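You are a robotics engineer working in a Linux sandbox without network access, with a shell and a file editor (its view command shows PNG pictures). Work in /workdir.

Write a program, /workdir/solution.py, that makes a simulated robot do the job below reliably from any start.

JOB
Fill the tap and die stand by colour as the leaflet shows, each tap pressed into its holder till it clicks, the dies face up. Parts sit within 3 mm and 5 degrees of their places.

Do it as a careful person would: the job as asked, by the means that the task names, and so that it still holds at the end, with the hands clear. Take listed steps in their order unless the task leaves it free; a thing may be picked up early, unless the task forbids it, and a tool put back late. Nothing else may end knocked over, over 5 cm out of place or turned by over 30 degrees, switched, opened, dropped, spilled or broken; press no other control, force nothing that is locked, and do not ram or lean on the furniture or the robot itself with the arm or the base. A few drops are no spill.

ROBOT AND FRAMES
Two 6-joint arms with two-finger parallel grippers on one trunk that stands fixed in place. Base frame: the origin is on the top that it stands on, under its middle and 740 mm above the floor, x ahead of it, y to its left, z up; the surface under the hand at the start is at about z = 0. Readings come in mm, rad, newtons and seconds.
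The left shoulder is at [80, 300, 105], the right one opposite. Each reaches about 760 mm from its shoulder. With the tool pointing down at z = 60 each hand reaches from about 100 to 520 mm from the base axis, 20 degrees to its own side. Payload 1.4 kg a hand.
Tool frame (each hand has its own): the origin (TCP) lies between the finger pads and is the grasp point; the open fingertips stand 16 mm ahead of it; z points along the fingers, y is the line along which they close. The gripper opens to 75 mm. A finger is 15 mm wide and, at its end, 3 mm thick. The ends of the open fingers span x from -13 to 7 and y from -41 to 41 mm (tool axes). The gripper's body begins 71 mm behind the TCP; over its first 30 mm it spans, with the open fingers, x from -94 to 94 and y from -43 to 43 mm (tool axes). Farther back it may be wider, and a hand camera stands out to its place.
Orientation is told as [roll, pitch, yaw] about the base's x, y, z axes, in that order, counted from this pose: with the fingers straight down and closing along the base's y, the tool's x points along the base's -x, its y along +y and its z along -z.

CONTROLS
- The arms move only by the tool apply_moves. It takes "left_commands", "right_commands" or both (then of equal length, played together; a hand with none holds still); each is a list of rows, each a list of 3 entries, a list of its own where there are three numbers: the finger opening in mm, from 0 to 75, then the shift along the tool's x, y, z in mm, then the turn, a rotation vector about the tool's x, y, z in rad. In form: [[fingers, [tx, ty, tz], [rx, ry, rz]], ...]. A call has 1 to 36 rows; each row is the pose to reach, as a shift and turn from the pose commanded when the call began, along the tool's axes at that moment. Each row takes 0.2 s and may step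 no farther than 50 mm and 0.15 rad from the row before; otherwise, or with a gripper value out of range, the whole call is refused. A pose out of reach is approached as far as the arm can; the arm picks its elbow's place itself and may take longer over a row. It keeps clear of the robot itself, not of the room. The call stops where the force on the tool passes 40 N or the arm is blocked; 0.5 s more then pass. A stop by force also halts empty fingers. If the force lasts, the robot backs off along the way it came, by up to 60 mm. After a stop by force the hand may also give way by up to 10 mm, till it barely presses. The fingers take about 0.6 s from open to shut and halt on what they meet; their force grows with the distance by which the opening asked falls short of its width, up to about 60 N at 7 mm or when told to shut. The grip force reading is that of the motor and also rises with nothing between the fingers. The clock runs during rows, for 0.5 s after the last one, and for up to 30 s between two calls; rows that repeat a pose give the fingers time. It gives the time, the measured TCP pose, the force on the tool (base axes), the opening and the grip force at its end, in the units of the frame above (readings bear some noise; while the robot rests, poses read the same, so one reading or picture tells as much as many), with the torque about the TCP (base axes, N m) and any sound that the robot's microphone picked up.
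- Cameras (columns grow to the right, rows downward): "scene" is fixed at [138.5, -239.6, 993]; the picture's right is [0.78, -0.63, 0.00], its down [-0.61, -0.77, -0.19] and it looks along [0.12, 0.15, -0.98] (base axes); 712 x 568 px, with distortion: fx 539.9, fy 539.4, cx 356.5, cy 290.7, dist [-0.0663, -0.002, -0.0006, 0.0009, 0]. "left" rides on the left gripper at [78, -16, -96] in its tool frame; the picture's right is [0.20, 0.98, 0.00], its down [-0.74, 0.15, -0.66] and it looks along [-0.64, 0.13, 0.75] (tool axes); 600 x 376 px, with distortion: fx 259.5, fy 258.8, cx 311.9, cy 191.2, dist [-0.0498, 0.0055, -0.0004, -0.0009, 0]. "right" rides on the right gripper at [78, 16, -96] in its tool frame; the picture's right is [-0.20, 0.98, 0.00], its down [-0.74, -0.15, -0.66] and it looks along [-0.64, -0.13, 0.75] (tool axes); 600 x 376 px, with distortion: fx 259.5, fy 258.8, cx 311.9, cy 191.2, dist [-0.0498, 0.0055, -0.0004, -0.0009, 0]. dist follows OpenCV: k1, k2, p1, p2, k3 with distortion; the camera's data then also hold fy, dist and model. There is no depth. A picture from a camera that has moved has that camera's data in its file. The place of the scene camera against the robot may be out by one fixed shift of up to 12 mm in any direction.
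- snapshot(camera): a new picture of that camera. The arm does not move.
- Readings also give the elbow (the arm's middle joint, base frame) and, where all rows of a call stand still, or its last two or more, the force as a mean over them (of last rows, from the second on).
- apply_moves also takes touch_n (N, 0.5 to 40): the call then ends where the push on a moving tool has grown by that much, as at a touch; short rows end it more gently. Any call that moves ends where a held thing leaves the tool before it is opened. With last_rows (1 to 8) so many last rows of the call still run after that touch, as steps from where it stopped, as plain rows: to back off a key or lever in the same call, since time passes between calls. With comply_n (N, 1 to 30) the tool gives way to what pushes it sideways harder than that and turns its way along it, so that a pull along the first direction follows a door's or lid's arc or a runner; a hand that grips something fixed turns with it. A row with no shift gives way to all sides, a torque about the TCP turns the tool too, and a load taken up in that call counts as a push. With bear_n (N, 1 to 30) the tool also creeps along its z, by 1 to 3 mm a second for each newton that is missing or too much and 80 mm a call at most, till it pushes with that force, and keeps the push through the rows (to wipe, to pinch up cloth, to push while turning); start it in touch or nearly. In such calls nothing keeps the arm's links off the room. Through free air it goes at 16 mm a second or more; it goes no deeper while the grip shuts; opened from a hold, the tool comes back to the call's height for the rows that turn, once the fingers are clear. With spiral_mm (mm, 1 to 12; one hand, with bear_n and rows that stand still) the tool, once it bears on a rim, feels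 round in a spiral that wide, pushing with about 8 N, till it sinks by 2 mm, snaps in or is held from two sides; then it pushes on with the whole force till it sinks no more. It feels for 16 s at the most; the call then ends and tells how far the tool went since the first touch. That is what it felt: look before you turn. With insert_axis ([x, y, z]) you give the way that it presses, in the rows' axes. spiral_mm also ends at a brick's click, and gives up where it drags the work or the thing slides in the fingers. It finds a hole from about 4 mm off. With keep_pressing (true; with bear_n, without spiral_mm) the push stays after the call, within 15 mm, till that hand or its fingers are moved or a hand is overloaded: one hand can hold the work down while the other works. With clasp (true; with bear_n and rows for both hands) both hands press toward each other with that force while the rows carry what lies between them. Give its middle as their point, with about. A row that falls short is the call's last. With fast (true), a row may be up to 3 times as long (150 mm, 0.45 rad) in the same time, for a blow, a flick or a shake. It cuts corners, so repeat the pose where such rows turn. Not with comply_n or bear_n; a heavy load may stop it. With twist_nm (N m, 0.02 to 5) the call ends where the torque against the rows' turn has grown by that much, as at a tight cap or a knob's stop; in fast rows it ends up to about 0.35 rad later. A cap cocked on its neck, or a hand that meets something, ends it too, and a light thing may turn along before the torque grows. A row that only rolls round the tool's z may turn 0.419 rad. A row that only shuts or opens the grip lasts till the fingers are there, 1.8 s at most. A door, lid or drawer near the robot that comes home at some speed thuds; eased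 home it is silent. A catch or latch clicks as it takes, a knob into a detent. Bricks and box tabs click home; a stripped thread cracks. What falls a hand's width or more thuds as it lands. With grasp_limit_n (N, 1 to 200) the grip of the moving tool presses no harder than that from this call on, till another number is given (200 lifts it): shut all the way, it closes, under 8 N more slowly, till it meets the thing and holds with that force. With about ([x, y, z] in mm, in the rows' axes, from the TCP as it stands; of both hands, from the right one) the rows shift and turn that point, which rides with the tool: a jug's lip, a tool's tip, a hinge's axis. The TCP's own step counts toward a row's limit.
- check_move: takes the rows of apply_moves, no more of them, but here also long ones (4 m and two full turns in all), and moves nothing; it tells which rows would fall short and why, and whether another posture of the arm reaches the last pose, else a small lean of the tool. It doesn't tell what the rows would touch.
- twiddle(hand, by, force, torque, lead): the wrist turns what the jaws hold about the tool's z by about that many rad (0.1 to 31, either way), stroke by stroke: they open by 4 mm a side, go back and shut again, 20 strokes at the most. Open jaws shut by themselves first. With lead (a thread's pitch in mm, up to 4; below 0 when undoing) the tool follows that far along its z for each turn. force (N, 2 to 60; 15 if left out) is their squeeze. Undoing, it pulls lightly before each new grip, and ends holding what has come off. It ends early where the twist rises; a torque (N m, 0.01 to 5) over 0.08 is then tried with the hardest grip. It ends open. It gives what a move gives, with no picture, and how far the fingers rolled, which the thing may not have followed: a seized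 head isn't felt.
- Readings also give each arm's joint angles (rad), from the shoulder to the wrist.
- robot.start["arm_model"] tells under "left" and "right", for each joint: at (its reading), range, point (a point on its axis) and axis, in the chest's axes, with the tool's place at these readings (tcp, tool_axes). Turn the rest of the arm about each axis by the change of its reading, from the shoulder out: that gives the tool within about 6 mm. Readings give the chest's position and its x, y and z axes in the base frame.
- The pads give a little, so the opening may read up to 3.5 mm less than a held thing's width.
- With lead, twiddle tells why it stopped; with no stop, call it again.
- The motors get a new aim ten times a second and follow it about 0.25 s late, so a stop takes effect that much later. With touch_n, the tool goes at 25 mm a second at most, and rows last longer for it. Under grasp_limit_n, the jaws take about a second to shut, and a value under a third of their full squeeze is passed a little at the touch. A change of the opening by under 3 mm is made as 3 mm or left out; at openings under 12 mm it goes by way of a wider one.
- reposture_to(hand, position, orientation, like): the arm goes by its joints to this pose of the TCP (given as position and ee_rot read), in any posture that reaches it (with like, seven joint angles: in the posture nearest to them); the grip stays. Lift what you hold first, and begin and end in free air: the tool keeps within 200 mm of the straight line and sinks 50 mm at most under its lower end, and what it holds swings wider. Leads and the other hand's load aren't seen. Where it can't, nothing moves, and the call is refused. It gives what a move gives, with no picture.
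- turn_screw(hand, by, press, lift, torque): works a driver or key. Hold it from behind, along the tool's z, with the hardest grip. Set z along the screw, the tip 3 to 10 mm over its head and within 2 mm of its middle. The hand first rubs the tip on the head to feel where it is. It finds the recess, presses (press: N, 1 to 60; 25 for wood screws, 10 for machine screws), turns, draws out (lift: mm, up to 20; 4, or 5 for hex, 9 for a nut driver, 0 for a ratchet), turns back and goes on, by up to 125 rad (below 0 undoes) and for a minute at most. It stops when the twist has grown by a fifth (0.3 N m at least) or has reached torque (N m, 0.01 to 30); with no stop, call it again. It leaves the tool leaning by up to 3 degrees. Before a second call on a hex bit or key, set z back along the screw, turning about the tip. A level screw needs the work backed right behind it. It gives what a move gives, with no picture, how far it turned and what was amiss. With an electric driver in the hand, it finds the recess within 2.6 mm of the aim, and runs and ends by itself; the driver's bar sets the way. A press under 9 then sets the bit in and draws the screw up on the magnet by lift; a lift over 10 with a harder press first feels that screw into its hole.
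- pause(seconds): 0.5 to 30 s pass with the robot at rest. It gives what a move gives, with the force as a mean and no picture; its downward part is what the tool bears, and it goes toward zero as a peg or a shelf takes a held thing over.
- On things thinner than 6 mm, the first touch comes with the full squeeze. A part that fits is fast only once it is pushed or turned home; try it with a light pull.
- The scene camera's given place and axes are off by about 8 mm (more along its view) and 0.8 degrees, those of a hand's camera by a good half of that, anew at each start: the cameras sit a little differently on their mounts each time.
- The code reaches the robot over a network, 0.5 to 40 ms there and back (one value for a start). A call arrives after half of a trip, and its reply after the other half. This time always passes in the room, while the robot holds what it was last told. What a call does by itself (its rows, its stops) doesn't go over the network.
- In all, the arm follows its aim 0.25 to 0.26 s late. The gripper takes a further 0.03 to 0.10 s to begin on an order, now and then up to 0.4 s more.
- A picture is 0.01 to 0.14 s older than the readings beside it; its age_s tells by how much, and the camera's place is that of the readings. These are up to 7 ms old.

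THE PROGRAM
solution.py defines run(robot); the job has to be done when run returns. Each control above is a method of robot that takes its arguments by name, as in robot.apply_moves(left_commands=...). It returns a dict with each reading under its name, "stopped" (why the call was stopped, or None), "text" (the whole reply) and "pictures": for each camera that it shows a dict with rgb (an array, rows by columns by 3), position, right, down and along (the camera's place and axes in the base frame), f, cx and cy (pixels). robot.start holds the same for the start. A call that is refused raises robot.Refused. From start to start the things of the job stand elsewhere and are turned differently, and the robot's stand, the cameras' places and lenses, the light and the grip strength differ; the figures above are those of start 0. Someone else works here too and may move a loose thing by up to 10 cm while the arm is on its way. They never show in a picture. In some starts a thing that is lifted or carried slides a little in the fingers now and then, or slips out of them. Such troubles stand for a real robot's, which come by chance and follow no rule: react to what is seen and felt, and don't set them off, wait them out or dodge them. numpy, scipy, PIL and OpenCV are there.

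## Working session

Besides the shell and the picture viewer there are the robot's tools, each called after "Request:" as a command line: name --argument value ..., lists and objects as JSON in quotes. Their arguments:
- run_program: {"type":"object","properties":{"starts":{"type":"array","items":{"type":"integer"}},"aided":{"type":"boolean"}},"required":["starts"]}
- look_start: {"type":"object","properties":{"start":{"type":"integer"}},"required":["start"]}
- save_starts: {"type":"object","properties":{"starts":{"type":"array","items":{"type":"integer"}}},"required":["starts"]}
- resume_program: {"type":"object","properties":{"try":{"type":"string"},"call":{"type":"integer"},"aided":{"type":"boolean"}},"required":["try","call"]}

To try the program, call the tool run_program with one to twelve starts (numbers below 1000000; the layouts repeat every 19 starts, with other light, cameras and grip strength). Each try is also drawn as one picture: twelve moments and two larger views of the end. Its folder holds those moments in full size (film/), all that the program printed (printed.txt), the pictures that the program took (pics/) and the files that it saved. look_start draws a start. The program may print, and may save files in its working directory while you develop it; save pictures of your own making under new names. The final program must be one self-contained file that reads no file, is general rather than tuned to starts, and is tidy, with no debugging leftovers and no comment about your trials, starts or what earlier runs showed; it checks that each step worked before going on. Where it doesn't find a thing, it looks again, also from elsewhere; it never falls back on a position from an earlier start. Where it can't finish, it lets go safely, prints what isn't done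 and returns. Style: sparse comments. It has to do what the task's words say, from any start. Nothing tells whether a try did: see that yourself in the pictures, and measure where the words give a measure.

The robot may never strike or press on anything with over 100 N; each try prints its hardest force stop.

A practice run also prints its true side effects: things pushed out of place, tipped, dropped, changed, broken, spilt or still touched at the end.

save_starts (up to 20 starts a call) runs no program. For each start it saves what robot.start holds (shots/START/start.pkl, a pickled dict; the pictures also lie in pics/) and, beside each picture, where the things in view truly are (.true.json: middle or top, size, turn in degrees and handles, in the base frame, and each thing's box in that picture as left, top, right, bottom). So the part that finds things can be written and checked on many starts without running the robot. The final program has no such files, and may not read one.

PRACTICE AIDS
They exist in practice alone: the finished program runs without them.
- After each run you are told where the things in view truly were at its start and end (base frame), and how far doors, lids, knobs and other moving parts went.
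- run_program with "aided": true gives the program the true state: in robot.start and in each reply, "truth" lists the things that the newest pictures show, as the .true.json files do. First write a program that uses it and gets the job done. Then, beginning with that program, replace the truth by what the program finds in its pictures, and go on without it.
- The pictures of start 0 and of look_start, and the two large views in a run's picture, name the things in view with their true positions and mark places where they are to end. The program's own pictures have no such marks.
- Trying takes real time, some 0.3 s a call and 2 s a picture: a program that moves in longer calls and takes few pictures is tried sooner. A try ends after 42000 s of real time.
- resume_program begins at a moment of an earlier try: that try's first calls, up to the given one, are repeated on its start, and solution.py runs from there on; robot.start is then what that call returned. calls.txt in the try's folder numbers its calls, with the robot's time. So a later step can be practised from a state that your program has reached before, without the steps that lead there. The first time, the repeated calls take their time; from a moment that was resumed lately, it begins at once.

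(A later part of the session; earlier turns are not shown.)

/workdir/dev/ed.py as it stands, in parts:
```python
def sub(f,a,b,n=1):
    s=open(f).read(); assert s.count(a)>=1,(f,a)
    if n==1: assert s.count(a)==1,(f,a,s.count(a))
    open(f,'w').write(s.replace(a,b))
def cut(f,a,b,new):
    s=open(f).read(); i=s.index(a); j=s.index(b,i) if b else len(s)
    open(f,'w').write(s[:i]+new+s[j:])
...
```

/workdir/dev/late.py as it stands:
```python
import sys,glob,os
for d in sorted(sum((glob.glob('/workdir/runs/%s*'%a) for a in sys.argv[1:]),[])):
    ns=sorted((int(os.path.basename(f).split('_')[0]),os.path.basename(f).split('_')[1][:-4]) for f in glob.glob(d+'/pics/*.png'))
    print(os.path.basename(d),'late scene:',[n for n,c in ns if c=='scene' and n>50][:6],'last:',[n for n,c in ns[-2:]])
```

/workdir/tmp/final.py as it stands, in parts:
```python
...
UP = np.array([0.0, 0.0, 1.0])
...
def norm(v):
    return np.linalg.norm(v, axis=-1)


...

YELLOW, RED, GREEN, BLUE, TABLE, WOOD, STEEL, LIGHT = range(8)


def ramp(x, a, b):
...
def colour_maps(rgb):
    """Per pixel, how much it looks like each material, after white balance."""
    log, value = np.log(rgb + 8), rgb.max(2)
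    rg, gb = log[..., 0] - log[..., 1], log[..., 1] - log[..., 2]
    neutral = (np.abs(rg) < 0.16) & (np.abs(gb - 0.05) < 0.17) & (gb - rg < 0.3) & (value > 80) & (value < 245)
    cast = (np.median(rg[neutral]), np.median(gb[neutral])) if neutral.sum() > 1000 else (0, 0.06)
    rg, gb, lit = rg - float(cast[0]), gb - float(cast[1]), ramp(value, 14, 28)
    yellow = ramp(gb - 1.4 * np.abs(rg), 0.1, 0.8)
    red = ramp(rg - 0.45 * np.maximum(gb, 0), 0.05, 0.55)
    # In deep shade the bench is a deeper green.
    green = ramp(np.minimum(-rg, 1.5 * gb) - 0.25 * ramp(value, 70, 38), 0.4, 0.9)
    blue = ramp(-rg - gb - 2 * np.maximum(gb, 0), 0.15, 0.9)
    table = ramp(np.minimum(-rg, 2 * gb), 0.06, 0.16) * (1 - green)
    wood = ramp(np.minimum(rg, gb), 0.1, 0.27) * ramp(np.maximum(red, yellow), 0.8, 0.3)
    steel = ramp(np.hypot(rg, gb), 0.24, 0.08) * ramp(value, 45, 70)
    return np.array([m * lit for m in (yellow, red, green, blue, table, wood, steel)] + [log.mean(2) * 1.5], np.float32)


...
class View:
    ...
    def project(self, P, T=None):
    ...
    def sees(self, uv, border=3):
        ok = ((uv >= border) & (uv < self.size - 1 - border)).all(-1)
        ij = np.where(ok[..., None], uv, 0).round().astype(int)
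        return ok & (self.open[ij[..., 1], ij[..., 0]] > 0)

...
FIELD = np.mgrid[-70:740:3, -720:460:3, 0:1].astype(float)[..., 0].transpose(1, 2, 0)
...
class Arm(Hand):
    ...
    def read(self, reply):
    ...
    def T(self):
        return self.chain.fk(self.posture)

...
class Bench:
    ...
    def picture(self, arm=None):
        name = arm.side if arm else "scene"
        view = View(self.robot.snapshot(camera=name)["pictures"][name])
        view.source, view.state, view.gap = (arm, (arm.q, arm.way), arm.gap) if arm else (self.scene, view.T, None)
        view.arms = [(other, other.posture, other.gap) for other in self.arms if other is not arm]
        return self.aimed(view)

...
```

Request:
run_program --starts '[427,428,429,430,431,432,433,434,435,436]'

```text
start 427: the program ran to its end; ended at 889 s after 543 calls; force stops 0; side effects: none; picture: runs/040_start427/film.png
truly, at the start (base frame, mm): yellow tap holder middle [331.0, -399.0, 23.0], turned 94.0 degrees; yellow banded die middle [495.0, 239.0, 6.0], turned -157.0 degrees; red tap holder middle [484.0, -196.0, 23.0], turned -39.0 degrees; red banded die middle [388.0, 130.0, 7.0], turned 88.0 degrees; green tap holder middle [226.0, -376.0, 23.0], turned 49.0 degrees; green banded die middle [457.0, 151.0, 9.0], turned -87.0 degrees; blue tap holder middle [493.0, -388.0, 23.0], turned -32.0 degrees; blue banded die middle [211.0, 180.0, 11.0], turned 167.0 degrees; yellow ringed tap middle [370.0, 62.0, 49.0], turned -87.0 degrees; red ringed tap middle [240.0, 55.0, 54.0], turned -87.0 degrees; green ringed tap middle [435.0, 66.0, 61.0], turned -87.0 degrees; blue ringed tap middle [305.0, 58.0, 64.0], turned -87.0 degrees; knurled nut middle [357.0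, 388.0, 86.0], turned -90.0 degrees; scrap tray middle [357.0, 261.0, 15.0], turned -90.0 degrees; chaser middle [333.0, 409.0, 45.0], turned -135.0 degrees; pipe guide middle [357.0, 433.0, 77.0], turned -90.0 degrees
truly, at the end (base frame, mm): yellow tap holder middle [407.0, -50.0, 29.0], turned -28.0 degrees; yellow banded die middle [347.0, -50.0, 27.0], turned 102.0 degrees; red tap holder middle [407.0, -115.0, 29.0], turned -36.0 degrees; red banded die middle [347.0, -115.0, 29.0], turned 48.0 degrees; green tap holder middle [407.0, -182.0, 29.0], turned -2.0 degrees; green banded die middle [347.0, -182.0, 31.0], turned 155.0 degrees; blue tap holder middle [407.0, -254.0, 29.0], turned 59.0 degrees; blue banded die middle [347.0, -254.0, 33.0], turned 156.0 degrees; yellow ringed tap middle [407.0, -50.0, 72.0], turned -87.0 degrees; red ringed tap middle [407.0, -115.0, 77.0], turned -134.0 degrees; green ringed tap middle [407.0, -182.0, 84.0], turned -112.0 degrees; blue ringed tap middle [407.0, -254.0, 87.0], turned -136.0 degrees; knurled nut middle [357.0, 388.0, 86.0], turned -90.0 degrees; die head cover middle [357.0, 433.0, 71.0], turned -90.0 degrees; scrap tray middle [357.0, 261.0, 15.0], turned -90.0 degrees; draining block middle [338.0, 61.0, 14.0], turned -87.0 degrees
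All dies, holders and taps are in place.

start 428: the simulator could not run this start; take another

start 429: the program ran to its end; ended at 876 s after 526 calls; force stops 0; side effects: none; picture: runs/040_start429/film.png
truly, at the start (base frame, mm): yellow tap holder middle [254.0, -361.0, 23.0], turned -48.0 degrees; yellow banded die middle [582.0, 79.0, 6.0], turned -24.0 degrees; red tap holder middle [480.0, -307.0, 23.0], turned -113.0 degrees; red banded die middle [302.0, 73.0, 7.0], turned -90.0 degrees; green tap holder middle [343.0, -440.0, 23.0], turned -101.0 degrees; green banded die middle [491.0, 96.0, 9.0], turned -64.0 degrees; blue tap holder middle [488.0, -433.0, 23.0], turned 98.0 degrees; blue banded die middle [155.0, 47.0, 11.0], turned 101.0 degrees; yellow ringed tap middle [402.0, 6.0, 49.0], turned -90.0 degrees; red ringed tap middle [272.0, 6.0, 54.0], turned -90.0 degrees; green ringed tap middle [467.0, 6.0, 61.0], turned -90.0 degrees; blue ringed tap middle [337.0, 6.0, 64.0], turned -90.0 degrees; knurled nut middle [357.0, 338.0, 86.0], turned -90.0 degrees; pipe guide middle [357.0, 383.0, 77.0], turned -90.0 degrees; die head cover middle [357.0, 383.0, 71.0], turned -90.0 degrees; chaser middle [381.0, 407.0, 45.0], turned 45.0 degrees
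truly, at the end (base frame, mm): yellow tap holder middle [407.0, -100.0, 29.0], turned -37.0 degrees; yellow banded die middle [347.0, -100.0, 27.0], turned -135.0 degrees; red tap holder middle [407.0, -165.0, 29.0], turned 160.0 degrees; red banded die middle [347.0, -165.0, 29.0], turned -158.0 degrees; green tap holder middle [407.0, -232.0, 29.0], turned 113.0 degrees; green banded die middle [347.0, -232.0, 31.0], turned 135.0 degrees; blue tap holder middle [407.0, -304.0, 29.0], turned 173.0 degrees; blue banded die middle [347.0, -304.0, 33.0], turned -10.0 degrees; yellow ringed tap middle [407.0, -100.0, 72.0], turned -89.0 degrees; red ringed tap middle [407.0, -165.0, 77.0], turned -149.0 degrees; green ringed tap middle [407.0, -232.0, 84.0], turned -114.0 degrees; blue ringed tap middle [407.0, -304.0, 87.0], turned -139.0 degrees; scrap tray middle [357.0, 211.0, 15.0], turned -90.0 degrees; draining block middle [370.0, 5.0, 14.0], turned -91.0 degrees; die head leaflet middle [666.0, 328.0, 133.0], turned -90.0 degrees; tap set leaflet middle [658.0, -190.0, 133.0], turned -96.0 degrees
All dies, holders and taps are in place.

start 430: the simulator could not run this start; take another

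start 431: the simulator could not run this start; take another

start 432: the simulator could not run this start; take another

start 433: the simulator could not run this start; take another

start 434: the simulator could not run this start; take another

start 435: the simulator could not run this start; take another

start 436: the simulator could not run this start; take another
```

```bash
cd /workdir; awk 'NR<=60 || NR%12==0' tmp/mon.txt | cut -c1-170; python3 dev/late.py 040; pgrep -af mon.sh
```

```text
22:44:45 avail 3662 load 0.49 
22:44:50 avail 3661 load 0.45 
22:44:55 avail 3661 load 0.42 
22:45:00 avail 3660 load 0.38 
22:45:05 avail 3660 load 0.35 
22:45:10 avail 3660 load 0.32 
22:45:15 avail 3660 load 0.30 
22:45:20 avail 3392 load 0.27 100/0 100/0 100/0 96/0 
22:45:25 avail 3286 load 0.25 133/0 143/0 143/0 133/0 
22:45:30 avail 3123 load 0.23 165/0 165/0 165/0 166/0 
22:45:35 avail 3091 load 0.21 182/0 182/0 182/0 182/0 
22:45:40 avail 2945 load 0.20 202/0 220/0 220/0 220/0 
22:45:45 avail 2764 load 0.18 230/1 230/1 230/1 230/1 100/0 93/0 
22:45:50 avail 2445 load 0.25 239/1 272/1 250/1 272/1 133/0 100/0 133/0 133/0 
22:45:55 avail 2276 load 0.31 279/1 279/1 279/1 279/1 165/0 143/0 143/0 143/0 
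22:46:00 avail 2118 load 0.28 288/1 297/1 297/1 298/1 182/0 165/0 165/0 165/0 
22:46:05 avail 1937 load 0.42 327/1 327/1 327/1 328/1 202/0 182/0 182/0 193/0 
22:46:10 avail 1735 load 0.39 337/1 348/1 337/1 337/1 230/1 220/1 220/1 220/1 
22:46:15 avail 1449 load 0.35 370/1 377/1 370/1 370/1 239/1 230/1 230/1 230/1 133/0 100/0 
22:46:20 avail 1297 load 0.33 377/1 386/1 377/1 377/1 272/1 250/1 239/1 250/1 143/0 143/0 
22:46:25 avail 910 load 0.30 396/1 427/3 419/2 422/2 288/1 279/1 272/1 279/1 165/0 166/0 
22:46:30 avail 793 load 0.92 429/3 448/6 447/4 439/4 319/1 297/1 288/1 297/1 193/0 182/0 
22:46:35 avail 541 load 1.48 448/5 452/8 452/7 448/6 337/1 327/1 320/1 327/1 220/1 220/1 
22:46:41 avail 463 load 2.08 452/8 452/10 452/9 452/8 370/1 348/1 328/1 348/1 230/1 230/1 
22:46:46 avail 348 load 2.64 452/10 452/12 459/12 452/10 377/1 377/1 348/1 377/1 272/1 250/1 
22:46:51 avail 180 load 3.07 461/12 459/14 459/15 459/12 419/2 387/2 377/1 387/2 288/1 279/1 
22:46:56 avail 84 load 3.46 451/13 450/16 450/16 450/14 425/3 412/2 377/1 434/2 310/1 304/1 
22:47:01 avail 1 load 4.31 415/14 414/17 414/18 414/15 402/5 389/4 376/2 398/4 292/1 282/1 
22:52:31 avail 687 load 34.18 415/93 413/82 398/74 383/69 395/73 325/72 306/66 
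23:00:48 avail 1427 load 30.45 415/83 410/76 406/71 407/75 338/72 338/66 
23:00:53 avail 1400 load 28.82 417/86 410/77 410/73 411/76 347/72 348/66 
23:00:58 avail 1261 load 27.87 417/89 410/78 410/74 411/77 386/73 439/66 
23:01:04 avail 1273 load 26.76 417/90 411/79 410/75 411/78 409/75 389/67 
23:01:09 avail 1276 load 26.14 417/92 418/81 410/76 411/79 411/76 406/68 
23:01:14 avail 1267 load 25.40 417/93 419/82 410/77 411/80 415/77 411/69 
23:01:19 avail 2049 load 24.25 419/84 418/82 415/79 416/71 
23:01:24 avail 2839 load 22.71 422/83 416/74 
23:01:29 avail 2835 load 21.13 422/87 423/79 
23:01:34 avail 2827 load 19.76 422/91 423/83 
23:01:39 avail 2828 load 18.58 422/96 423/88 
23:01:44 avail 2831 load 17.57 422/100 423/92 
23:01:49 avail 2865 load 16.40 397/104 423/97 
23:01:54 avail 2897 load 15.33 398/109 391/99 
23:01:59 avail 2898 load 14.10 398/110 391/99 
23:02:04 avail 2916 load 12.97 398/110 391/99 
23:02:09 avail 2916 load 11.93 398/110 391/99 
23:02:14 avail 2910 load 10.98 399/111 391/99 
23:02:19 avail 2910 load 10.10 399/111 391/99 
23:02:24 avail 2906 load 9.29 399/111 392/101 
23:02:29 avail 2915 load 8.54 399/112 392/101 
23:02:34 avail 2922 load 7.86 399/113 392/101 
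23:02:40 avail 2919 load 7.31 399/113 392/101 
23:02:45 avail 2921 load 6.72 399/113 392/101 
23:02:50 avail 2921 load 6.19 399/113 392/102 
23:02:55 avail 2922 load 5.69 399/114 392/102 
23:03:00 avail 2888 load 5.39 399/114 392/104 
23:03:05 avail 2915 load 5.20 399/117 392/108 
23:03:10 avail 2916 load 4.79 399/120 392/108 
23:03:15 avail 2918 load 4.40 399/120 392/108 
23:03:20 avail 2893 load 4.13 399/121 392/111 
23:04:20 avail 2932 load 1.77 399/126 392/125 
23:05:20 avail 2904 load 0.89 399/131 392/134 
23:06:20 avail 3017 load 0.46 336/141 342/140 
23:07:21 avail 3026 load 0.27 336/147 342/153 
23:08:21 avail 3009 load 0.86 336/161 342/164 
23:09:21 avail 3027 load 0.49 336/171 342/169 
23:10:22 avail 3038 load 0.30 336/177 342/179 
23:11:22 avail 3010 load 0.33 336/182 342/189 
23:12:22 avail 3017 load 0.26 336/187 342/195 
23:13:22 avail 2999 load 0.26 336/192 342/200 
23:14:23 avail 2997 load 0.20 336/196 342/206 
23:15:23 avail 3026 load 0.11 336/199 342/209 
23:16:23 avail 3022 load 0.60 336/216 342/214 
23:17:23 avail 3012 load 0.41 336/221 342/219 
23:18:24 avail 3611 load 0.31 
040_start427 late scene: [] last: [584, 586]
040_start428 late scene: [] last: [47, 48]
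040_start429 late scene: [] last: [568, 570]
040_start430 late scene: [] last: [47, 48]
040_start431 late scene: [] last: [47, 48]
040_start432 late scene: [] last: [47, 48]
040_start433 late scene: [] last: [47, 48]
040_start434 late scene: [] last: [47, 48]
040_start435 late scene: [] last: [47, 48]
040_start436 late scene: [] last: [47, 48]
```

```bash
cd /workdir && pkill -f mon.sh; grep -n "\.maps\|\.rgb\|kind_at\|\.plan\b\|sample(" src/*.py; sed -n 540,745p solution.py; sed -n 806,833p solution.py; sed -n 1100,1143p solution.py
```

```text
src/b_vision.py:30:def sample(image, uv, smooth=cv2.INTER_LINEAR):
src/b_vision.py:41:        self.rgb = cv2.GaussianBlur(np.asarray(picture["rgb"], np.float32), (0, 0), 0.7)
src/b_vision.py:42:        self.maps = colour_maps(self.rgb)
src/b_vision.py:43:        self.size = np.array(self.rgb.shape[1::-1])
src/b_vision.py:49:        self.open = np.ones(self.rgb.shape[:2], np.uint8)
src/b_vision.py:50:        self.source, self.state, self.plan = None, None, (None,)
src/b_vision.py:75:        view.open, view.plan = self.open.copy(), (None,)
src/b_vision.py:83:        paint = (self.maps[colour] > 0.55) & (self.rgb.max(2) > 90 * (colour == YELLOW)) & (self.open > 0)
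src/b_vision.py:89:    def kind_at(self, kind, uv):
src/b_vision.py:92:        return sample(self.maps.reshape(-1, self.size[0]), uv)
src/b_vision.py:251:        dark = cv2.morphologyEx(view.kind_at(LIGHT, view.project(at(T, P))), cv2.MORPH_BLACKHAT, np.ones((1, 13)))
src/b_vision.py:323:        light = view.kind_at(LIGHT, uv)
src/b_vision.py:325:        other = np.max([view.kind_at(kind, uv[:, :, 2:5]) for kind in (TABLE, WOOD, self.colour)], 0).mean((1, 2)).max()
src/b_vision.py:381:    inside = view.kind_at(kind, inner)
src/b_vision.py:382:    rise = side * (inside - view.kind_at(kind, outer))
src/b_vision.py:384:        drop = np.log((sample(view.rgb, inner) + 8) / (sample(view.rgb, outer) + 8))
src/b_vision.py:395:    colour = sample(view.rgb, G, cv2.INTER_CUBIC)
src/b_vision.py:506:    if view.plan[0] != key:
src/b_vision.py:509:        view.plan = key, uv, view.sees(uv) & (ahead > 0.55 * np.linalg.norm(P - view.eye, axis=-1)) & (view.focal[0] > 0.4 * ahead)
src/b_vision.py:510:    plan = sample(view.maps[kind], view.plan[1]) * view.plan[2]
src/b_vision.py:546:                guesses.append((near + 4 * (view.kind_at(WOOD, uv) * view.sees(uv)).mean(), T))
src/d_space.py:14:        bare = cv2.morphologyEx((view.maps[TABLE] > 0.6).astype(np.uint8) & view.open, cv2.MORPH_OPEN, np.ones((5, 5), np.uint8))
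src/d_space.py:34:        return sample(far.astype(np.float32), np.atleast_2d((P[..., :2] - self.grid[0, 0]) / self.CELL)[..., ::-1]) < reach
src/e_bench.py:208:                score += weight * ((view.kind_at(STEEL, uv) - 0.5) * view.sees(uv)).mean(1)
# ---------------------------------------------------------------- edge fitting

def pixel_normals(view, T, rows):
    p = view.project(at(T, rows[:, :3]))
    t = unit(view.project(at(T, rows[:, :3] + 0.3 * rows[:, 3:6])) - p)
    n = np.c_[t[:, 1], -t[:, 0]]
    way = ((view.project(at(T, rows[:, :3] + 0.3 * rows[:, 6:9])) - p) * n).sum(1)
    return p, n * np.where(way < 0, -1, 1)[:, None]


def exposed(view, shape, T, others=()):
    rows = shape.outline(at(inv(T), view.eye))
    if lying(T):
        # Steel faces on edge mirror the bench.
        rows[(rows[:, 9] >= STEEL) & (rows[:, 10] > 0), 10] = 0
    P = at(T, rows[:, :3])
    keep = view.sees(view.project(P))
    for other, where in others:
        aside = norm(cross(where[:3, 3] - T[:3, 3], unit(view.eye - T[:3, 3])))
        if isinstance(shape, Part) and aside > other.height + shape.height + 30:
            continue
        back = inv(where)
        for r, z0, z1 in other.solids:
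            keep &= ~blocked(at(back, P), at(back, view.eye), r + 2, z0 - 1, z1 + 2)
    return rows[keep], keep.mean() if len(keep) else 0.0


def contrast(view, rows, p, n, step):
    """How well the pixels p separate each sample's material from its surroundings, 0 to 1."""
    kind, side = rows[:, 9].astype(int), rows[:, 10]
    inner, outer = p - step * n, p + step * n
    inside = view.kind_at(kind, inner)
    rise = side * (inside - view.kind_at(kind, outer))
    if not side.all() or YELLOW in kind:
        drop = np.log((sample(view.rgb, inner) + 8) / (sample(view.rgb, outer) + 8))
        # Shaded wood looks yellow too, but is darker than the paint.
        rise = np.where(kind == YELLOW, np.maximum(rise, inside * (drop[..., 1] - 0.1)), rise)
        rise = np.where(side, rise, 1.5 * norm(drop))
    return np.clip(rise, 0, 1)


def trace(view, T, rows, reach):
    p, n = pixel_normals(view, T, rows)
    s = np.arange(-reach - 1, reach + 1.01, 0.5)
    G = p + n * s[:, None, None]
    colour = sample(view.rgb, G, cv2.INTER_CUBIC)
    change, s = colour[2:] - colour[:-2], s[1:-1]
    # Green paint differs from the green bench more in depth of colour than in brightness.
    slope = np.hypot(norm(change), change @ (1, -2, 1) * (rows[:, 9] == GREEN))
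    fitting = contrast(view, rows, G[1:-1], n, 1.5)
    peak = (slope[1:-1] >= slope[:-2]) & (slope[1:-1] >= slope[2:])
    merit = (np.sqrt(slope) * fitting * np.exp(-0.5 * (s[:, None] / reach) ** 2))[1:-1] * peak
    j, i = merit.argmax(0) + 1, np.arange(len(p))
    a, b, c = slope[j - 1, i], slope[j, i], slope[j + 1, i]
    offset = s[j] + 0.25 * np.clip((a - c) / np.minimum(a - 2 * b + c, -1e-6), -1, 1)
    weight = ramp(fitting[j, i], 0.08, 0.3) * ramp(b, 2, 6) * (merit.max(0) > 0)
    return p + n * offset[:, None], n, weight


def scan(view, shape, T, shifts, others=()):
    """How well a picture shows a shape's edges, for each shift of its pose."""
    rows = exposed(view, shape, T, others)[0]
    if len(rows) < 8:
        return np.zeros(len(shifts))
    p = view.project(at(T, rows[:, :3]) + shifts[:, None])
    return (np.sqrt(contrast(view, rows, p, pixel_normals(view, T, rows)[1], 2.0)) * view.sees(p)).mean(1)


def best_shift(view, shape, T, shifts, others=()):
    return shifted(T, shifts[np.argmax(scan(view, shape, T, shifts, others) - 0.03 * norm(shifts) / norm(shifts).max())])


def disc(radius, step):
    g = np.arange(-int(radius / step), int(radius / step) + 1) * step
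    P = np.stack(np.meshgrid(g, g, [0.0]), -1).reshape(-1, 3)
    return P[np.linalg.norm(P, axis=1) <= radius]


class Fit:
    """Pose of a shape from its edges in a picture; spread is the prior's sigma in the shape's own axes."""

    def __init__(self, view, shape, T, spread, others=(), reaches=(5, 3, 2)):
        spread = np.asarray(spread, float)
        prior = np.linalg.inv(np.diag(spread ** 2) if spread.ndim == 1 else spread)
        start, x = T, np.zeros(6)
        self.T, self.info, self.support, self.count, self.shown = T, np.zeros((6, 6)), 0.0, 0, 0.0
        self.view, self.camera, self.shape = view, view.T, shape
        for reach in reaches:
            rows, self.shown = exposed(view, shape, self.T, others)
            if len(rows) < 8:
                self.support = self.count = 0.0
                return
            q, n, w = trace(view, self.T, rows, reach)
            P, sigma = rows[:, :3], 0.4 * np.sqrt(max(len(rows) / 25, 1))
            for _ in range(4):
                p = view.project(at(self.T, P + 1e-4 * np.eye(4, 3, -1)[:, None]))
                e, slope = ((p[0] - q) * n).sum(1), ((p[1:] - p[0]) * n).sum(2).T * 1e4
                A = np.hstack([cross(P, slope), slope])
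                k = w / (1 + (e / (0.25 * reach)) ** 2) / sigma ** 2
                self.info = A.T @ (A * k[:, None])
                x = x - np.linalg.solve(self.info + prior, A.T @ (k * e) + prior @ x)
                self.T = nudged(start, x)
            good = (np.abs(((view.project(at(self.T, P)) - q) * n).sum(1)) < 1.0) * w
            self.support, self.count = good.mean(), good.sum()


class Fingers:
    """Outline of the two fingers in the tool frame."""
    INNER = np.array([[6, 0, 16], [-4.7, 0, 16.2], [-14.2, 0, 6], [-21.9, 0, -4], [-31.7, 0, -18], [-41.8, 0, -32]])
    OUTER = np.array([[6, 2.6, 16], [6.7, 7, -11.5], [7.2, 19.2, -42]])
    SECTIONS = (14.5, -5, 3), (7, -13, 4), (-3, -21, 6), (-14, -29, 9), (-28, -43, 14), (-44, -66, 20), (-60, -95, 26)

    def __init__(self, gap):
        self.gap = gap

    def outline(self, eye):
        rows = []
        for s in (1, -1):
            inner, outer = (V * (1, s, 1) + (0, s * self.gap / 2, 0) for V in (self.INNER, self.OUTER))
            rows += [line(a, b, (-1, -s, 1), LIGHT, n, -1) for a, b, n in zip(inner, inner[1:], (4, 5, 5, 6, 6))]
            rows += [line(a, b, (0, s, 0), LIGHT, n, -1) for a, b, n in zip(outer, outer[1:], (12, 18))]
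            rows.append(line(inner[0], outer[0], UP, LIGHT, 2, -1))
        return np.vstack(rows)

    def hulls(self):
        tip = [(x, y, 16) for x in (6, -5) for y in (0, 2.6)]
        waist = [(x, y, -11.5) for x in (7, -28) for y in (0, 7)]
        root = [(x, y, z) for x, z in ((7, -42), (5, -54), (-15, -80), (-60, -55)) for y in (0, 26)]
        parts = [np.array(V) * (1, s, 1) + (0, s * self.gap / 2, 0) for V in (tip + waist, waist + root) for s in (1, -1)]
        wide = max(self.gap / 2 + 28, 52)
        return parts + [np.array([(x, y, z) for x in (-8, -90) for y in (-wide, wide) for z in (-60, -110)])]

    def balls(self):
        out = []
        for z, back, thick in self.SECTIONS:
            r = thick / 2
            for x in np.linspace(back + r, 7 - r, int((7 - back) / (r + 8)) + 1):
                out += [(x, s * (self.gap / 2 + r), z, r) for s in (1, -1)]
        return out


# ---------------------------------------------------------------- searching a picture

FIELD = np.mgrid[-70:740:3, -720:460:3, 0:1].astype(float)[..., 0].transpose(1, 2, 0)


def annulus(inner, outer):
    g = np.arange(-int(outer / 3), int(outer / 3) + 1) * 3
    d = np.hypot(*np.meshgrid(g, g))
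    K = ((d >= inner) & (d <= outer)).astype(np.float32)
    return K / K.sum()


def patches(view, kind, z, radii, lonely=1):
    """Over the bench at height z, how well the picture shows a patch of one material, of about the given size."""
    key = z, view.T.tobytes()
    if view.plan[0] != key:
        P = FIELD + UP * z
        uv, ahead = view.project(P), (P - view.eye) @ view.T[:3, 2]
        view.plan = key, uv, view.sees(uv) & (ahead > 0.55 * np.linalg.norm(P - view.eye, axis=-1)) & (view.focal[0] > 0.4 * ahead)
    plan = sample(view.maps[kind], view.plan[1]) * view.plan[2]
    return cv2.filter2D(plan, -1, annulus(*radii[:2])) - lonely * cv2.filter2D(plan, -1, annulus(*radii[2:]))


def peaks(score, places, count, allowed):
    i, j = np.nonzero((score >= cv2.dilate(score, np.ones((9, 9)))) & allowed)
    out = []
    for p in places[i, j][np.argsort(-score[i, j])]:
        if len(out) < count and all(norm(p - o) > 20 for o in out):
            out.append(p)
    return out


def spots(view, kind, z, radii, lonely=1, count=3, allowed=True):
    score = patches(view, kind, z, radii, lonely)
    return peaks(score, FIELD, count, (score > 0.1 + 0.1 / lonely) & allowed)


@functools.cache
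def attitudes(step):
    """Turns that lead a part's axis every way, about a step apart."""
    return [rot(UP * yaw) @ rot([0, lean, 0]) for lean in np.linspace(0, np.pi, 2 * int(np.pi / 2 / step) + 1)
            for yaw in np.linspace(0, 2 * np.pi, int(2 * np.pi * np.sin(lean) / step) + 1, endpoint=False)]


def find_stand(view, stand):
    """The stand's best fit in a picture, starting from pairs of its labels."""
    labels = [spots(view, c, stand.height, (0, 8, 32, 45), count=5) for c in range(4)]
    guesses = []
    for a, b in itertools.combinations(range(4), 2):
        for p, q in itertools.product(labels[a], labels[b]):
            if 0.75 < np.linalg.norm(p - q) / (stand.COLUMNS[a] - stand.COLUMNS[b]) < 1.3:
                T = flat(0, 0, 0, np.arctan2(q[0] - p[0], p[1] - q[1]))
                T = shifted(T, (p + q - at(T, stand.label(a) + stand.label(b))) * (0.5, 0.5, 0))
                uv = view.project(at(T, [(x, y, stand.height) for x in (-30, 0, 20) for y in range(-120, 121, 30)]))
                near = sum(any(np.linalg.norm((at(T, stand.label(c)) - p)[:2]) < 22 for p in labels[c]) for c in range(4))
                guesses.append((near + 4 * (view.kind_at(WOOD, uv) * view.sees(uv)).mean(), T))
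    fits = []
    for _, T in sorted(guesses, key=lambda g: -g[0])[:3]:
        T = Fit(view, stand, T, [0.05] * 3 + [15] * 3, reaches=(10, 8, 5)).T
        fits.append(Fit(view, stand, T, [0.05] * 3 + [15] * 3))
    return max(fits, key=lambda f: f.count, default=None)


# ---------------------------------------------------------------- the arms

        joints = np.vstack([axes.T, cross(axes, p - points).T]) @ self.terms(*state)
        return np.c_[joints, rigid_sensitivity(T @ self.mount, p), rigid_sensitivity(flat(*self.chain.base), p)]

    def fit_mount(self, views):
        """Finds the camera's seat from the fingers' outline in pictures, given as (view, gap)."""
        info, x = np.diag(1 / self.SPREAD[13:19] ** 2), np.zeros(6)
        for view, gap in views:
            keep, view.T, view.open = (view.T, view.open), nudged(self.seat, x), np.ones_like(view.open)
            cov = np.linalg.inv(info)
            reach = 3 * np.sqrt(cov[3, 3]) + 1
            shifts = np.vstack([disc(reach, 0.8) + UP * z * reach for z in (-1, -0.5, 0, 0.5, 1)]) @ view.T[:3, :3].T
            S = rigid_sensitivity(view.T, np.zeros(3))
            fit = Fit(view, Fingers(gap), best_shift(view, Fingers(gap), np.eye(4), shifts), S @ cov @ S.T * 4)
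            if fit.support > 0.45:
                seen = inv(self.seat) @ inv(fit.T) @ view.T
                gain = S.T @ fit.info @ S
                x = np.linalg.solve(info + gain, info @ x + gain @ np.r_[rotvec(seen[:3, :3]), seen[:3, 3]])
                info = info + gain
            view.T, view.open = keep
        self.x[13:19] = self.mean[13:19] = x
        self.info[13:19, 13:19] = info

    def mask(self, view, gap):
        for hull in Fingers(gap).hulls():
            uv = np.clip(view.project(hull, self.mount), -2000, 2000)
            cv2.fillConvexPoly(view.open, cv2.convexHull(uv.round().astype(np.int32)), 0)
        view.open = cv2.erode(view.open, np.ones((7, 7), np.uint8))

# ---------------------------------------------------------------- free space

class Ground:
    """Heights of whatever stands about unrecognised, from where pictures show bare bench."""
    CELL, TALL = 5.0, 400.0

    def __init__(self):
        self.grid = np.stack(np.meshgrid(np.arange(-60, 780, self.CELL), np.arange(-780, 660, self.CELL), indexing="ij"), -1)
        self.top, self.field = np.full(self.grid.shape[:2], self.TALL), None

    def carve(self, view):
        bare = cv2.morphologyEx((view.maps[TABLE] > 0.6).astype(np.uint8) & view.open, cv2.MORPH_OPEN, np.ones((5, 5), np.uint8))
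        bare = cv2.erode(bare, np.ones((3, 3), np.uint8))
        for z in range(0, 150, 10):
            i, j = np.nonzero(self.top > z)
            P = np.c_[self.grid[i, j], np.full(len(i), z)]
            uv, d = view.project(P), P - view.eye
            ahead, far = d @ view.T[:3, 2], np.linalg.norm(d, axis=1)
            ok = view.sees(uv) & (ahead > 0.55 * far) & (-d[:, 2] > 0.35 * far) & (view.focal[0] > 0.42 * ahead)
            ok[ok] = bare[tuple(uv[ok].round().astype(int).T[::-1])] > 0
            self.top[i[ok], j[ok]] = z
        self.field = None

    def explain(self, T, half, rounding, height=0):
        """Clears the footprint of something that is known by its shape."""
        inside = norm(np.maximum(np.abs((self.grid - T[:2, 3]) @ T[:2, :2]) - half, 0)) < rounding
        self.top[inside] = np.minimum(self.top[inside], height)
        self.field = None

    def near_bare(self, P, reach=35):
        far = ndimage.distance_transform_edt(ndimage.grey_closing(self.top, 3) > 0) * self.CELL
        return sample(far.astype(np.float32), np.atleast_2d((P[..., :2] - self.grid[0, 0]) / self.CELL)[..., ::-1]) < reach

    def distance(self, P):
        if self.field is None:
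            top = ndimage.grey_closing(ndimage.grey_opening(self.top, 2), 3)
            # The tall things ahead are the leaflets, which lean back.
            for i in np.nonzero(self.grid[:, 0, 0] > 400)[0]:
                top[i] = np.where(top[i] < self.TALL, top[i], np.minimum(np.maximum(top[i - 1], 15) + 2.3 * self.CELL, top[i]))
            levels = np.arange(0, 300, self.CELL)
            self.field = (ndimage.distance_transform_edt(levels >= top[..., None]) * self.CELL - self.CELL / 2).astype(np.float32)
        index = np.moveaxis((P - (*self.grid[0, 0], 0)) / self.CELL, -1, 0)
        return ndimage.map_coordinates(self.field, index, order=1, mode="nearest")
```

```bash
cd /workdir && cat dev/ed.py dev/final.py dev/mk.sh dev/lib.py; sed -n 420,520p solution.py; sed -n 1,20p solution.py
```

```text
def sub(f,a,b,n=1):
    s=open(f).read(); assert s.count(a)>=1,(f,a)
    if n==1: assert s.count(a)==1,(f,a,s.count(a))
    open(f,'w').write(s.replace(a,b))
def cut(f,a,b,new):
    s=open(f).read(); i=s.index(a); j=s.index(b,i) if b else len(s)
    open(f,'w').write(s[:i]+new+s[j:])
A,B,C,D,E,F,G=['/workdir/src/'+n+'.py' for n in 'a_geom b_vision c_arm d_space e_bench f_plan g_job'.split()]
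import glob,ast,re,builtins,collections
src=''.join(open(f).read() for f in sorted(glob.glob('/workdir/src/[a-z]_*.py')))
out=''.join(l for l in src.splitlines(True) if not l.rstrip().endswith('#D'))
tree=ast.parse(out)
defined=set(dir(builtins))
for n in ast.walk(tree):
    if isinstance(n,(ast.FunctionDef,ast.ClassDef)): defined.add(n.name)
    if isinstance(n,ast.Name) and isinstance(n.ctx,ast.Store): defined.add(n.id)
    if isinstance(n,ast.arg): defined.add(n.arg)
    if isinstance(n,ast.alias): defined.add(n.asname or n.name)
    if isinstance(n,ast.ExceptHandler) and n.name: defined.add(n.name)
loads=collections.Counter(n.id for n in ast.walk(tree) if isinstance(n,ast.Name) and isinstance(n.ctx,ast.Load))
attrs=collections.Counter(n.attr for n in ast.walk(tree) if isinstance(n,ast.Attribute) and isinstance(n.ctx,ast.Load))
print('undefined',set(loads)-defined)
print('unused defs',[n.name for n in ast.walk(tree) if isinstance(n,(ast.FunctionDef,ast.ClassDef)) and not loads[n.name]+attrs[n.name] and n.name[:2]!='__'])
print('unused imports',[n.asname or n.name for n in ast.walk(tree) if isinstance(n,ast.alias) and not loads[n.asname or n.name]])
print('unused attrs',{n.attr for n in ast.walk(tree) if isinstance(n,ast.Attribute) and isinstance(n.ctx,ast.Store) and not attrs[n.attr]})
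for c in [tree]+[n for n in ast.walk(tree) if isinstance(n,ast.ClassDef)]:
    for s in c.body:
        if isinstance(s,ast.Assign):
            for n in ast.walk(s):
                if isinstance(n,ast.Name) and isinstance(n.ctx,ast.Store) and not loads[n.id]+attrs[n.id]: print('unused const',n.id)
for f in ast.walk(tree):
    if isinstance(f,ast.FunctionDef):
        st={n.id for n in ast.walk(f) if isinstance(n,ast.Name) and isinstance(n.ctx,ast.Store)}|{a.arg for a in f.args.args}|{n.name for n in ast.walk(f) if isinstance(n,ast.ExceptHandler) and n.name}
        ld={n.id for n in ast.walk(f) if isinstance(n,ast.Name) and isinstance(n.ctx,ast.Load)}
        u=st-ld-{'_','self'}
        if u: print('unused local',f.name,u)
print('lines',out.count('\n'),'longest',sorted(map(len,out.split('\n')))[-12:], 'over 140:',sum(len(l)>140 for l in out.split('\n')))
open('/workdir/tmp/final.py','w').write(out)
#!/bin/sh
cd /workdir; cat src/[a-z]_*.py "$@" > solution.py; python3 -c "import ast;ast.parse(open('solution.py').read())"; wc -l solution.py
import glob,pickle,json,os,sys,time
_src=''.join(open(f).read() for f in sorted(glob.glob('/workdir/src/[a-z]_*.py')))
open('/workdir/tmp/all.py','w').write(_src)
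exec(compile(_src,'/workdir/tmp/all.py','exec'))
exec(open('/workdir/dev/rec.py').read())
np.set_printoptions(precision=2,suppress=True,linewidth=170)
def save(name,im): cv2.imwrite('/workdir/tmp/'+name,np.clip(im,0,255).astype(np.uint8)[...,::-1] if im.ndim==3 else im)
def grid(ims,n):
    ims=list(ims)
    while len(ims)%n: ims.append(ims[0]*0)
    return np.vstack([np.hstack(ims[i:i+n]) for i in range(0,len(ims),n)])
def overlay(view,items,centre=None,w=130,h=110,s=4,others=()):
    if centre is None: x=y=0; w,h=view.size
    else:
        c=view.project(centre); x=int(np.clip(c[0]-w//2,0,view.size[0]-w)); y=int(np.clip(c[1]-h//2,0,view.size[1]-h))
    im=cv2.resize(view.rgb[y:y+h,x:x+w]*(0.6+0.4*view.open[y:y+h,x:x+w,None]).astype(np.float32),None,fx=s,fy=s,interpolation=cv2.INTER_CUBIC).clip(0,255).astype(np.uint8)
    for shape,T in items:
        rows=exposed(view,shape,T,others)[0]
        if not len(rows): continue
        for p in view.project(at(T,rows[:,:3])):
            cv2.circle(im,tuple((((p-[x,y]+.5)*s-.5)*16).astype(int).tolist()),20 if s>1 else 12,(255,0,255),-1,cv2.LINE_AA,4)
    return im[::-1,::-1] if view.size[1]<400 else im
class Replay:
    class Refused(Exception): pass
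    def __init__(s,run):
        s.log=pickle.load(open(glob.glob(f'/workdir/runs/{run}/log.pkl')[0],'rb')); s.start=s.log[0][2]; s.i=0
    def __getattr__(s,name):
        def call(**kw):
            s.i+=1; assert s.log[s.i][0]==name,(s.i,name,s.log[s.i][0]); return s.log[s.i][2]
        return call
TRUTH=pickle.load(open('/workdir/tmp/truth.pkl','rb'))
def tname(shape):
    c,k=shape.name.split(); return c+{'die':' banded die','holder':' tap holder','tap':' ringed tap'}[k]
def topmap(b):
    im=np.repeat(np.clip(255-b.ground.top*1.5,0,255)[...,None],3,2).astype(np.uint8).copy()
    im=cv2.resize(im,None,fx=2,fy=2,interpolation=cv2.INTER_NEAREST)
    for s,t in b.things.items():
        p=((t.T[:2,3]-b.ground.grid[0,0])/2.5).astype(int); cv2.circle(im,(int(p[1]),int(p[0])),int(s.radius/2.5),[(220,200,0),(255,0,0),(0,170,0),(0,0,255)][s.colour],1)
    return im[::-1,::-1]


class Die(Part):
    rest, depth, sags, turn_step = 0.0, 4.0, (0.0, -np.pi / 2), 0.25

    def __init__(self, colour):
        super().__init__(colour)
        self.radius, self.height = ((15, 11), (19, 14), (22.5, 18), (27.5, 22))[colour]
        self.solids, self.mark, self.slim = [(self.radius, 0, self.height)], self.height / 2, self.radius
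        self.weight, self.paint = 6.3e-5 * np.pi * self.radius ** 2 * self.height, 8 * self.radius
        self.spot = STEEL, self.height, np.array([0.65, 0.9, 1.15, 1.5]) * self.radius
        self.place = np.array([-17.5, Stand.COLUMNS[colour], Stand.height - self.depth])

    def bite(self, T, tilt):
        return self.mark, 8 if lying(T) else self.mark - max(5, 0.37 * self.height) + 2 * abs(tilt)

    def turned_over(self, T):
        return T @ pose(DOWN, UP * self.height)

    def lettering(self, view, T):
        """How much dark lettering a picture shows round the face; the four holes cancel out."""
        P = spokes(144)[0][:, None] * np.linspace(0.5, 0.96, 24)[:, None] * self.radius + UP * self.height
        dark = cv2.morphologyEx(view.kind_at(LIGHT, view.project(at(T, P))), cv2.MORPH_BLACKHAT, np.ones((1, 13)))
        quarters = ndimage.uniform_filter1d(dark[:, 8:16].mean(1), 13, mode="wrap").reshape(4, 36)
        return quarters - np.median(quarters, 0)

    def outline(self, eye):
        r, middle = self.radius, self.height / 2
        way = np.sign(eye[2] - middle)
        far = circle(UP * (middle + way * (middle - 0.5)), r - 0.4, STEEL, 48)
        near = circle(UP * (middle + way * (middle - 1.0)), r, LIGHT, 48)
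        band = stripe(eye, r + 0.1, middle - 2, middle + 2, self.colour, 32)
        if abs(eye[2] - middle) - middle > 0.22 * norm(eye):
            return np.vstack([far[~facing(far, eye)], near[facing(near, eye)], band])
        under = circle(UP * (middle - way * (middle - 0.7)), r - 0.3, LIGHT, 24, 0)
        return np.vstack([band, limbs(eye, r, middle - 2, middle + 2, self.colour, 4), under[facing(under, eye)]])


class Holder(Part):
    radius, slim, height, mark, weight, paint = 19.0, 19.0, 46.0, 30.0, 1.5, 700
    rest, depth, sags, turn_step = 0.0, 20.0, (0.0, 0.3, -0.73, -np.pi / 2), 0.3
    solids = [(12.2, 0, 20), (18.9, 21, 38.5), (13, 38.5, 45.4)]

    def __init__(self, colour):
        super().__init__(colour)
        self.spot = colour, 28.0, (0, 17, 32, 45)
        self.place = np.array([42.5, Stand.COLUMNS[colour], Stand.height - self.depth])

    def bite(self, T, tilt):
        return self.mark, 6

    def outline(self, eye):
        nose, lip = drum(eye, 13, 41, 45.3, STEEL, 32, 0), circle(UP * 45.2, 13, LIGHT, 32)
        stub = drum(eye, 12.2, 0.5, 19, LIGHT, 24, 5, -1)
        sleeve = drum(eye, 18.95, 21.3, 38.4, self.colour, 40, 6)
        if eye[2] < 20:
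            # The sleeve's underside is black.
            band = stripe(eye, 18.95, 21.3, 38.4, self.colour, 40)
            sleeve[sleeve[:, 2] < 22, 9:] = LIGHT, -1
            sleeve = np.vstack([sleeve, band[band[:, 2] < 22]])
            stub = stub[~blocked(stub[:, :3], 2 * stub[:, :3] - eye, *self.solids[1])]
        rows = [sleeve, nose[nose[:, 2] > 44], stub[stub[:, 2] < 18.5]]
        rows = self.visible(rows + [lip[facing(lip, eye) & (eye[2] > 46 + 0.4 * norm(eye))]], eye)
        # Between the fingers its top is shaded, so any step in colour has to do.
        rows[(rows[:, 2] > 38) & (norm(eye - UP * self.mark) < 150), 10] = 0
        return rows


class Tap(Part):
    rest, depth, mark, sags, turn_step = 5.0, 24.0, 50.5, (0.02,), 0.17

    def __init__(self, colour):
        super().__init__(colour)
        self.radius, self.slim, self.height = ((5, 4.9, 88), (7, 5.5, 98), (8.5, 7, 112), (10.5, 7.9, 118))[colour]
        self.solids = [(self.slim, 0, self.height - 32), (self.radius, self.height - 32, self.height)]
        self.weight, self.paint = 7.5e-5 * np.pi * self.slim ** 2 * self.height, 11 * self.slim
        self.spot = colour, 55.0, (0, 4, 14, 24), 6
        self.place = np.array([42.5, Stand.COLUMNS[colour], Stand.height - Holder.depth + Holder.height - self.depth])
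        self.ring = (47.2, 46.8, 48.2, 48.8)[colour]

    def bite(self, T, tilt):
        return 66 if lying(T) else self.height - 16, 9

    def outline(self, eye):
        r, z0, z1 = self.slim + 0.1, self.ring, self.ring + 5.6
        sides = limbs(eye, self.slim, 16, z0, LIGHT, 8)
        sides[:, 10] = 0
        return np.vstack([stripe(eye, r, z0, z1, self.colour, 24), limbs(eye, r, z0 + 0.5, z1 - 0.5, self.colour, 4), sides])

    def likeness(self, view, T):
        """Whether there is metal on both sides of the ring: smooth below it and fluted above."""
        across = unit(cross(T[:3, 2], view.eye - T[:3, 3])) * self.slim * np.linspace(-0.7, 0.7, 7)[:, None]
        along = np.array([[18], [self.height - 27]]) + np.arange(0, 23, 2)
        uv = view.project(at(T, UP * along[..., None])[:, :, None] + across)
        light = view.kind_at(LIGHT, uv)
        rough = np.abs(np.diff(light, 2, 2)).mean((1, 2)) + np.abs(np.diff(light, 1, 1)).mean((1, 2))
        other = np.max([view.kind_at(kind, uv[:, :, 2:5]) for kind in (TABLE, WOOD, self.colour)], 0).mean((1, 2)).max()
        return ramp(other, 0.8, 0.3) * (0.6 + 0.4 * ramp(rough[1] / (rough[0] + 0.01), 0.6, 1.5) * view.sees(uv).mean())


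class Plinth:
"""Fills the tap and die stand by colour: the dies, then the holders, then each tap pressed in till it clicks.

Parts and stand are found by fitting their outlines to the pictures; the same fits calibrate cameras and arms.
Lengths are in mm, and poses are 4 x 4 matrices in the base frame.
"""
import contextlib
import copy
import functools
import itertools

import cv2
import numpy as np
from scipy import ndimage
from scipy.sparse.csgraph import dijkstra
from scipy.spatial.transform import Rotation

UP = np.array([0.0, 0.0, 1.0])
DOWN = np.diag([-1.0, 1.0, -1.0])
COLOURS = ("yellow", "red", "green", "blue")
```

```bash
cd /workdir && export OMP_NUM_THREADS=1 OPENBLAS_NUM_THREADS=1; diff -r src tmp/src_v9 && echo "src = v9"; python3 -c "import cv2;print(cv2.__version__)"; python3 - <<'EOF'
exec(open('dev/ed.py').read())
sub(B,'''def sample(image, uv, smooth=cv2.INTER_LINEAR):
    shape = uv.shape[:-1]
    uv = np.clip(uv, -3e4, 3e4).astype(np.float32).reshape(-1, shape[-1], 2)
    out = cv2.remap(image, uv, None, smooth, borderMode=cv2.BORDER_REPLICATE)
    return out.reshape(shape + image.shape[2:])
''','''def packed(image):
    """An image in 16 bits, since many are kept at once."""
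    return (np.clip(image, 0, 255) * STEPS + 0.5).astype(np.uint16)


def sample(image, uv, smooth=cv2.INTER_LINEAR):
    shape = uv.shape[:-1]
    uv = np.clip(uv, -3e4, 3e4).astype(np.float32).reshape(-1, shape[-1], 2)
    out = cv2.remap(image, uv, None, smooth, borderMode=cv2.BORDER_REPLICATE)
    return out.reshape(shape + image.shape[2:]) * np.float32(1 / STEPS)
''')
sub(B,'STEEL, LIGHT = range(8)\n','STEEL, LIGHT = range(8)\nSTEPS = 256\n')
sub(B,'''    return np.array([m * lit for m in (yellow, red, green, blue, table, wood, steel)] + [log.mean(2) * 1.5], np.float32)''',
'''    return np.array([packed(m * lit) for m in (yellow, red, green, blue, table, wood, steel)] + [packed(log.mean(2) * 1.5)])''')
sub(B,'''        self.rgb = cv2.GaussianBlur(np.asarray(picture["rgb"], np.float32), (0, 0), 0.7)
        self.maps = colour_maps(self.rgb)
''','''        rgb = cv2.GaussianBlur(np.asarray(picture["rgb"], np.float32), (0, 0), 0.7)
        self.rgb, self.maps = packed(rgb), colour_maps(rgb)
''')
sub(B,'self.source, self.state, self.plan = None, None, (None,)','self.source, self.state = None, None')
sub(B,'view.open, view.plan = self.open.copy(), (None,)','view.open = self.open.copy()')
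sub(B,'(self.maps[colour] > 0.55) & (self.rgb.max(2) > 90 * (colour == YELLOW))','(self.maps[colour] > 0.55 * STEPS) & (self.rgb.max(2) > 90 * STEPS * (colour == YELLOW))')
cut(B,'    key = z, view.T.tobytes()','    return cv2.filter2D(plan','''    P = FIELD + UP * z
    uv, ahead = view.project(P), (P - view.eye) @ view.T[:3, 2]
    seen = view.sees(uv) & (ahead > 0.55 * norm(P - view.eye)) & (view.focal[0] > 0.4 * ahead)
    plan = sample(view.maps[kind], uv) * seen
''')
sub(D,'''        bare = cv2.morphologyEx((view.maps[TABLE] > 0.6).astype(np.uint8) & view.open, cv2.MORPH_OPEN, np.ones((5, 5), np.uint8))
        bare = cv2.erode(bare, np.ones((3, 3), np.uint8))
''','''        bare = (view.maps[TABLE] > 0.6 * STEPS).astype(np.uint8) & view.open
        bare = cv2.erode(cv2.morphologyEx(bare, cv2.MORPH_OPEN, np.ones((5, 5), np.uint8)), np.ones((3, 3), np.uint8))
''')
sub(D,'sample(far.astype(np.float32), ','sample(packed(far), ')
sub(D,'''            self.field = (ndimage.distance_transform_edt(levels >= top[..., None]) * self.CELL - self.CELL / 2).astype(np.float32)
''','''            across = np.array([cv2.distanceTransform((z >= top).astype(np.uint8), cv2.DIST_L2, cv2.DIST_MASK_PRECISE) for z in levels])
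            drops = np.arange(len(levels), dtype=np.float32)[:, None, None]
            squares = [(across[k::-1] ** 2 + drops[:k + 1] ** 2).min(0) for k in range(len(levels))]
            self.field = (np.sqrt(np.dstack(squares)) - 0.5) * self.CELL
''')
sub('dev/lib.py','view.rgb[y:y+h,x:x+w]*','(view.rgb[y:y+h,x:x+w]/np.float32(256))*')
EOF
python3 dev/final.py; sed -n 26,40p tmp/final.py; ls runs/*/log.pkl | tail -50 | tr '\n' ' '
```

```text
src = v9
4.12.0
undefined set()
unused defs []
unused imports []
unused attrs set()
unused const RED
unused const BLUE
unused local likeness {'view', 'T'}
unused local bite {'tilt', 'T'}
unused local bite {'tilt'}
unused local outline {'eye'}
lines 2258 longest [128, 129, 129, 130, 130, 130, 130, 131, 131, 131, 132, 135] over 140: 0
# ---------------------------------------------------------------- geometry

def unit(v):
    return v / np.maximum(np.linalg.norm(v, axis=-1, keepdims=True), 1e-9)


def cross(a, b):
    a, b = np.asarray(a), np.asarray(b)
    return a[..., [1, 2, 0]] * b[..., [2, 0, 1]] - a[..., [2, 0, 1]] * b[..., [1, 2, 0]]


def norm(v):
    return np.linalg.norm(v, axis=-1)


runs/016_start223/log.pkl runs/016_start224/log.pkl runs/017_start230/log.pkl runs/017_start234/log.pkl runs/017_start239/log.pkl runs/017_start245/log.pkl runs/018_start253/log.pkl runs/018_start257/log.pkl runs/018_start258/log.pkl runs/018_start264/log.pkl runs/019_start258/log.pkl runs/020_start258/log.pkl runs/021_start286/log.pkl runs/021_start288/log.pkl runs/021_start289/log.pkl runs/021_start290/log.pkl runs/022_start292/log.pkl runs/022_start293/log.pkl runs/022_start294/log.pkl runs/022_start299/log.pkl runs/023_start300/log.pkl runs/023_start301/log.pkl runs/023_start302/log.pkl runs/023_start303/log.pkl runs/025_start295/log.pkl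 runs/025_start297/log.pkl runs/025_start298/log.pkl runs/025_start319/log.pkl runs/026_start285/log.pkl runs/026_start311/log.pkl runs/026_start319/log.pkl runs/026_start321/log.pkl runs/028_start402/log.pkl runs/029_start402/log.pkl runs/030_start404/log.pkl runs/030_start405/log.pkl runs/030_start406/log.pkl runs/030_start407/log.pkl runs/031_start401/log.pkl runs/031_start404/log.pkl runs/031_start405/log.pkl runs/031_start407/log.pkl runs/032_start311/log.pkl runs/032_start321/log.pkl runs/032_start400/log.pkl runs/032_start403/log.pkl runs/036_start419/log.pkl runs/036_start425/log.pkl runs/037_start425/log.pkl runs/038_start425/log.pkl 
```

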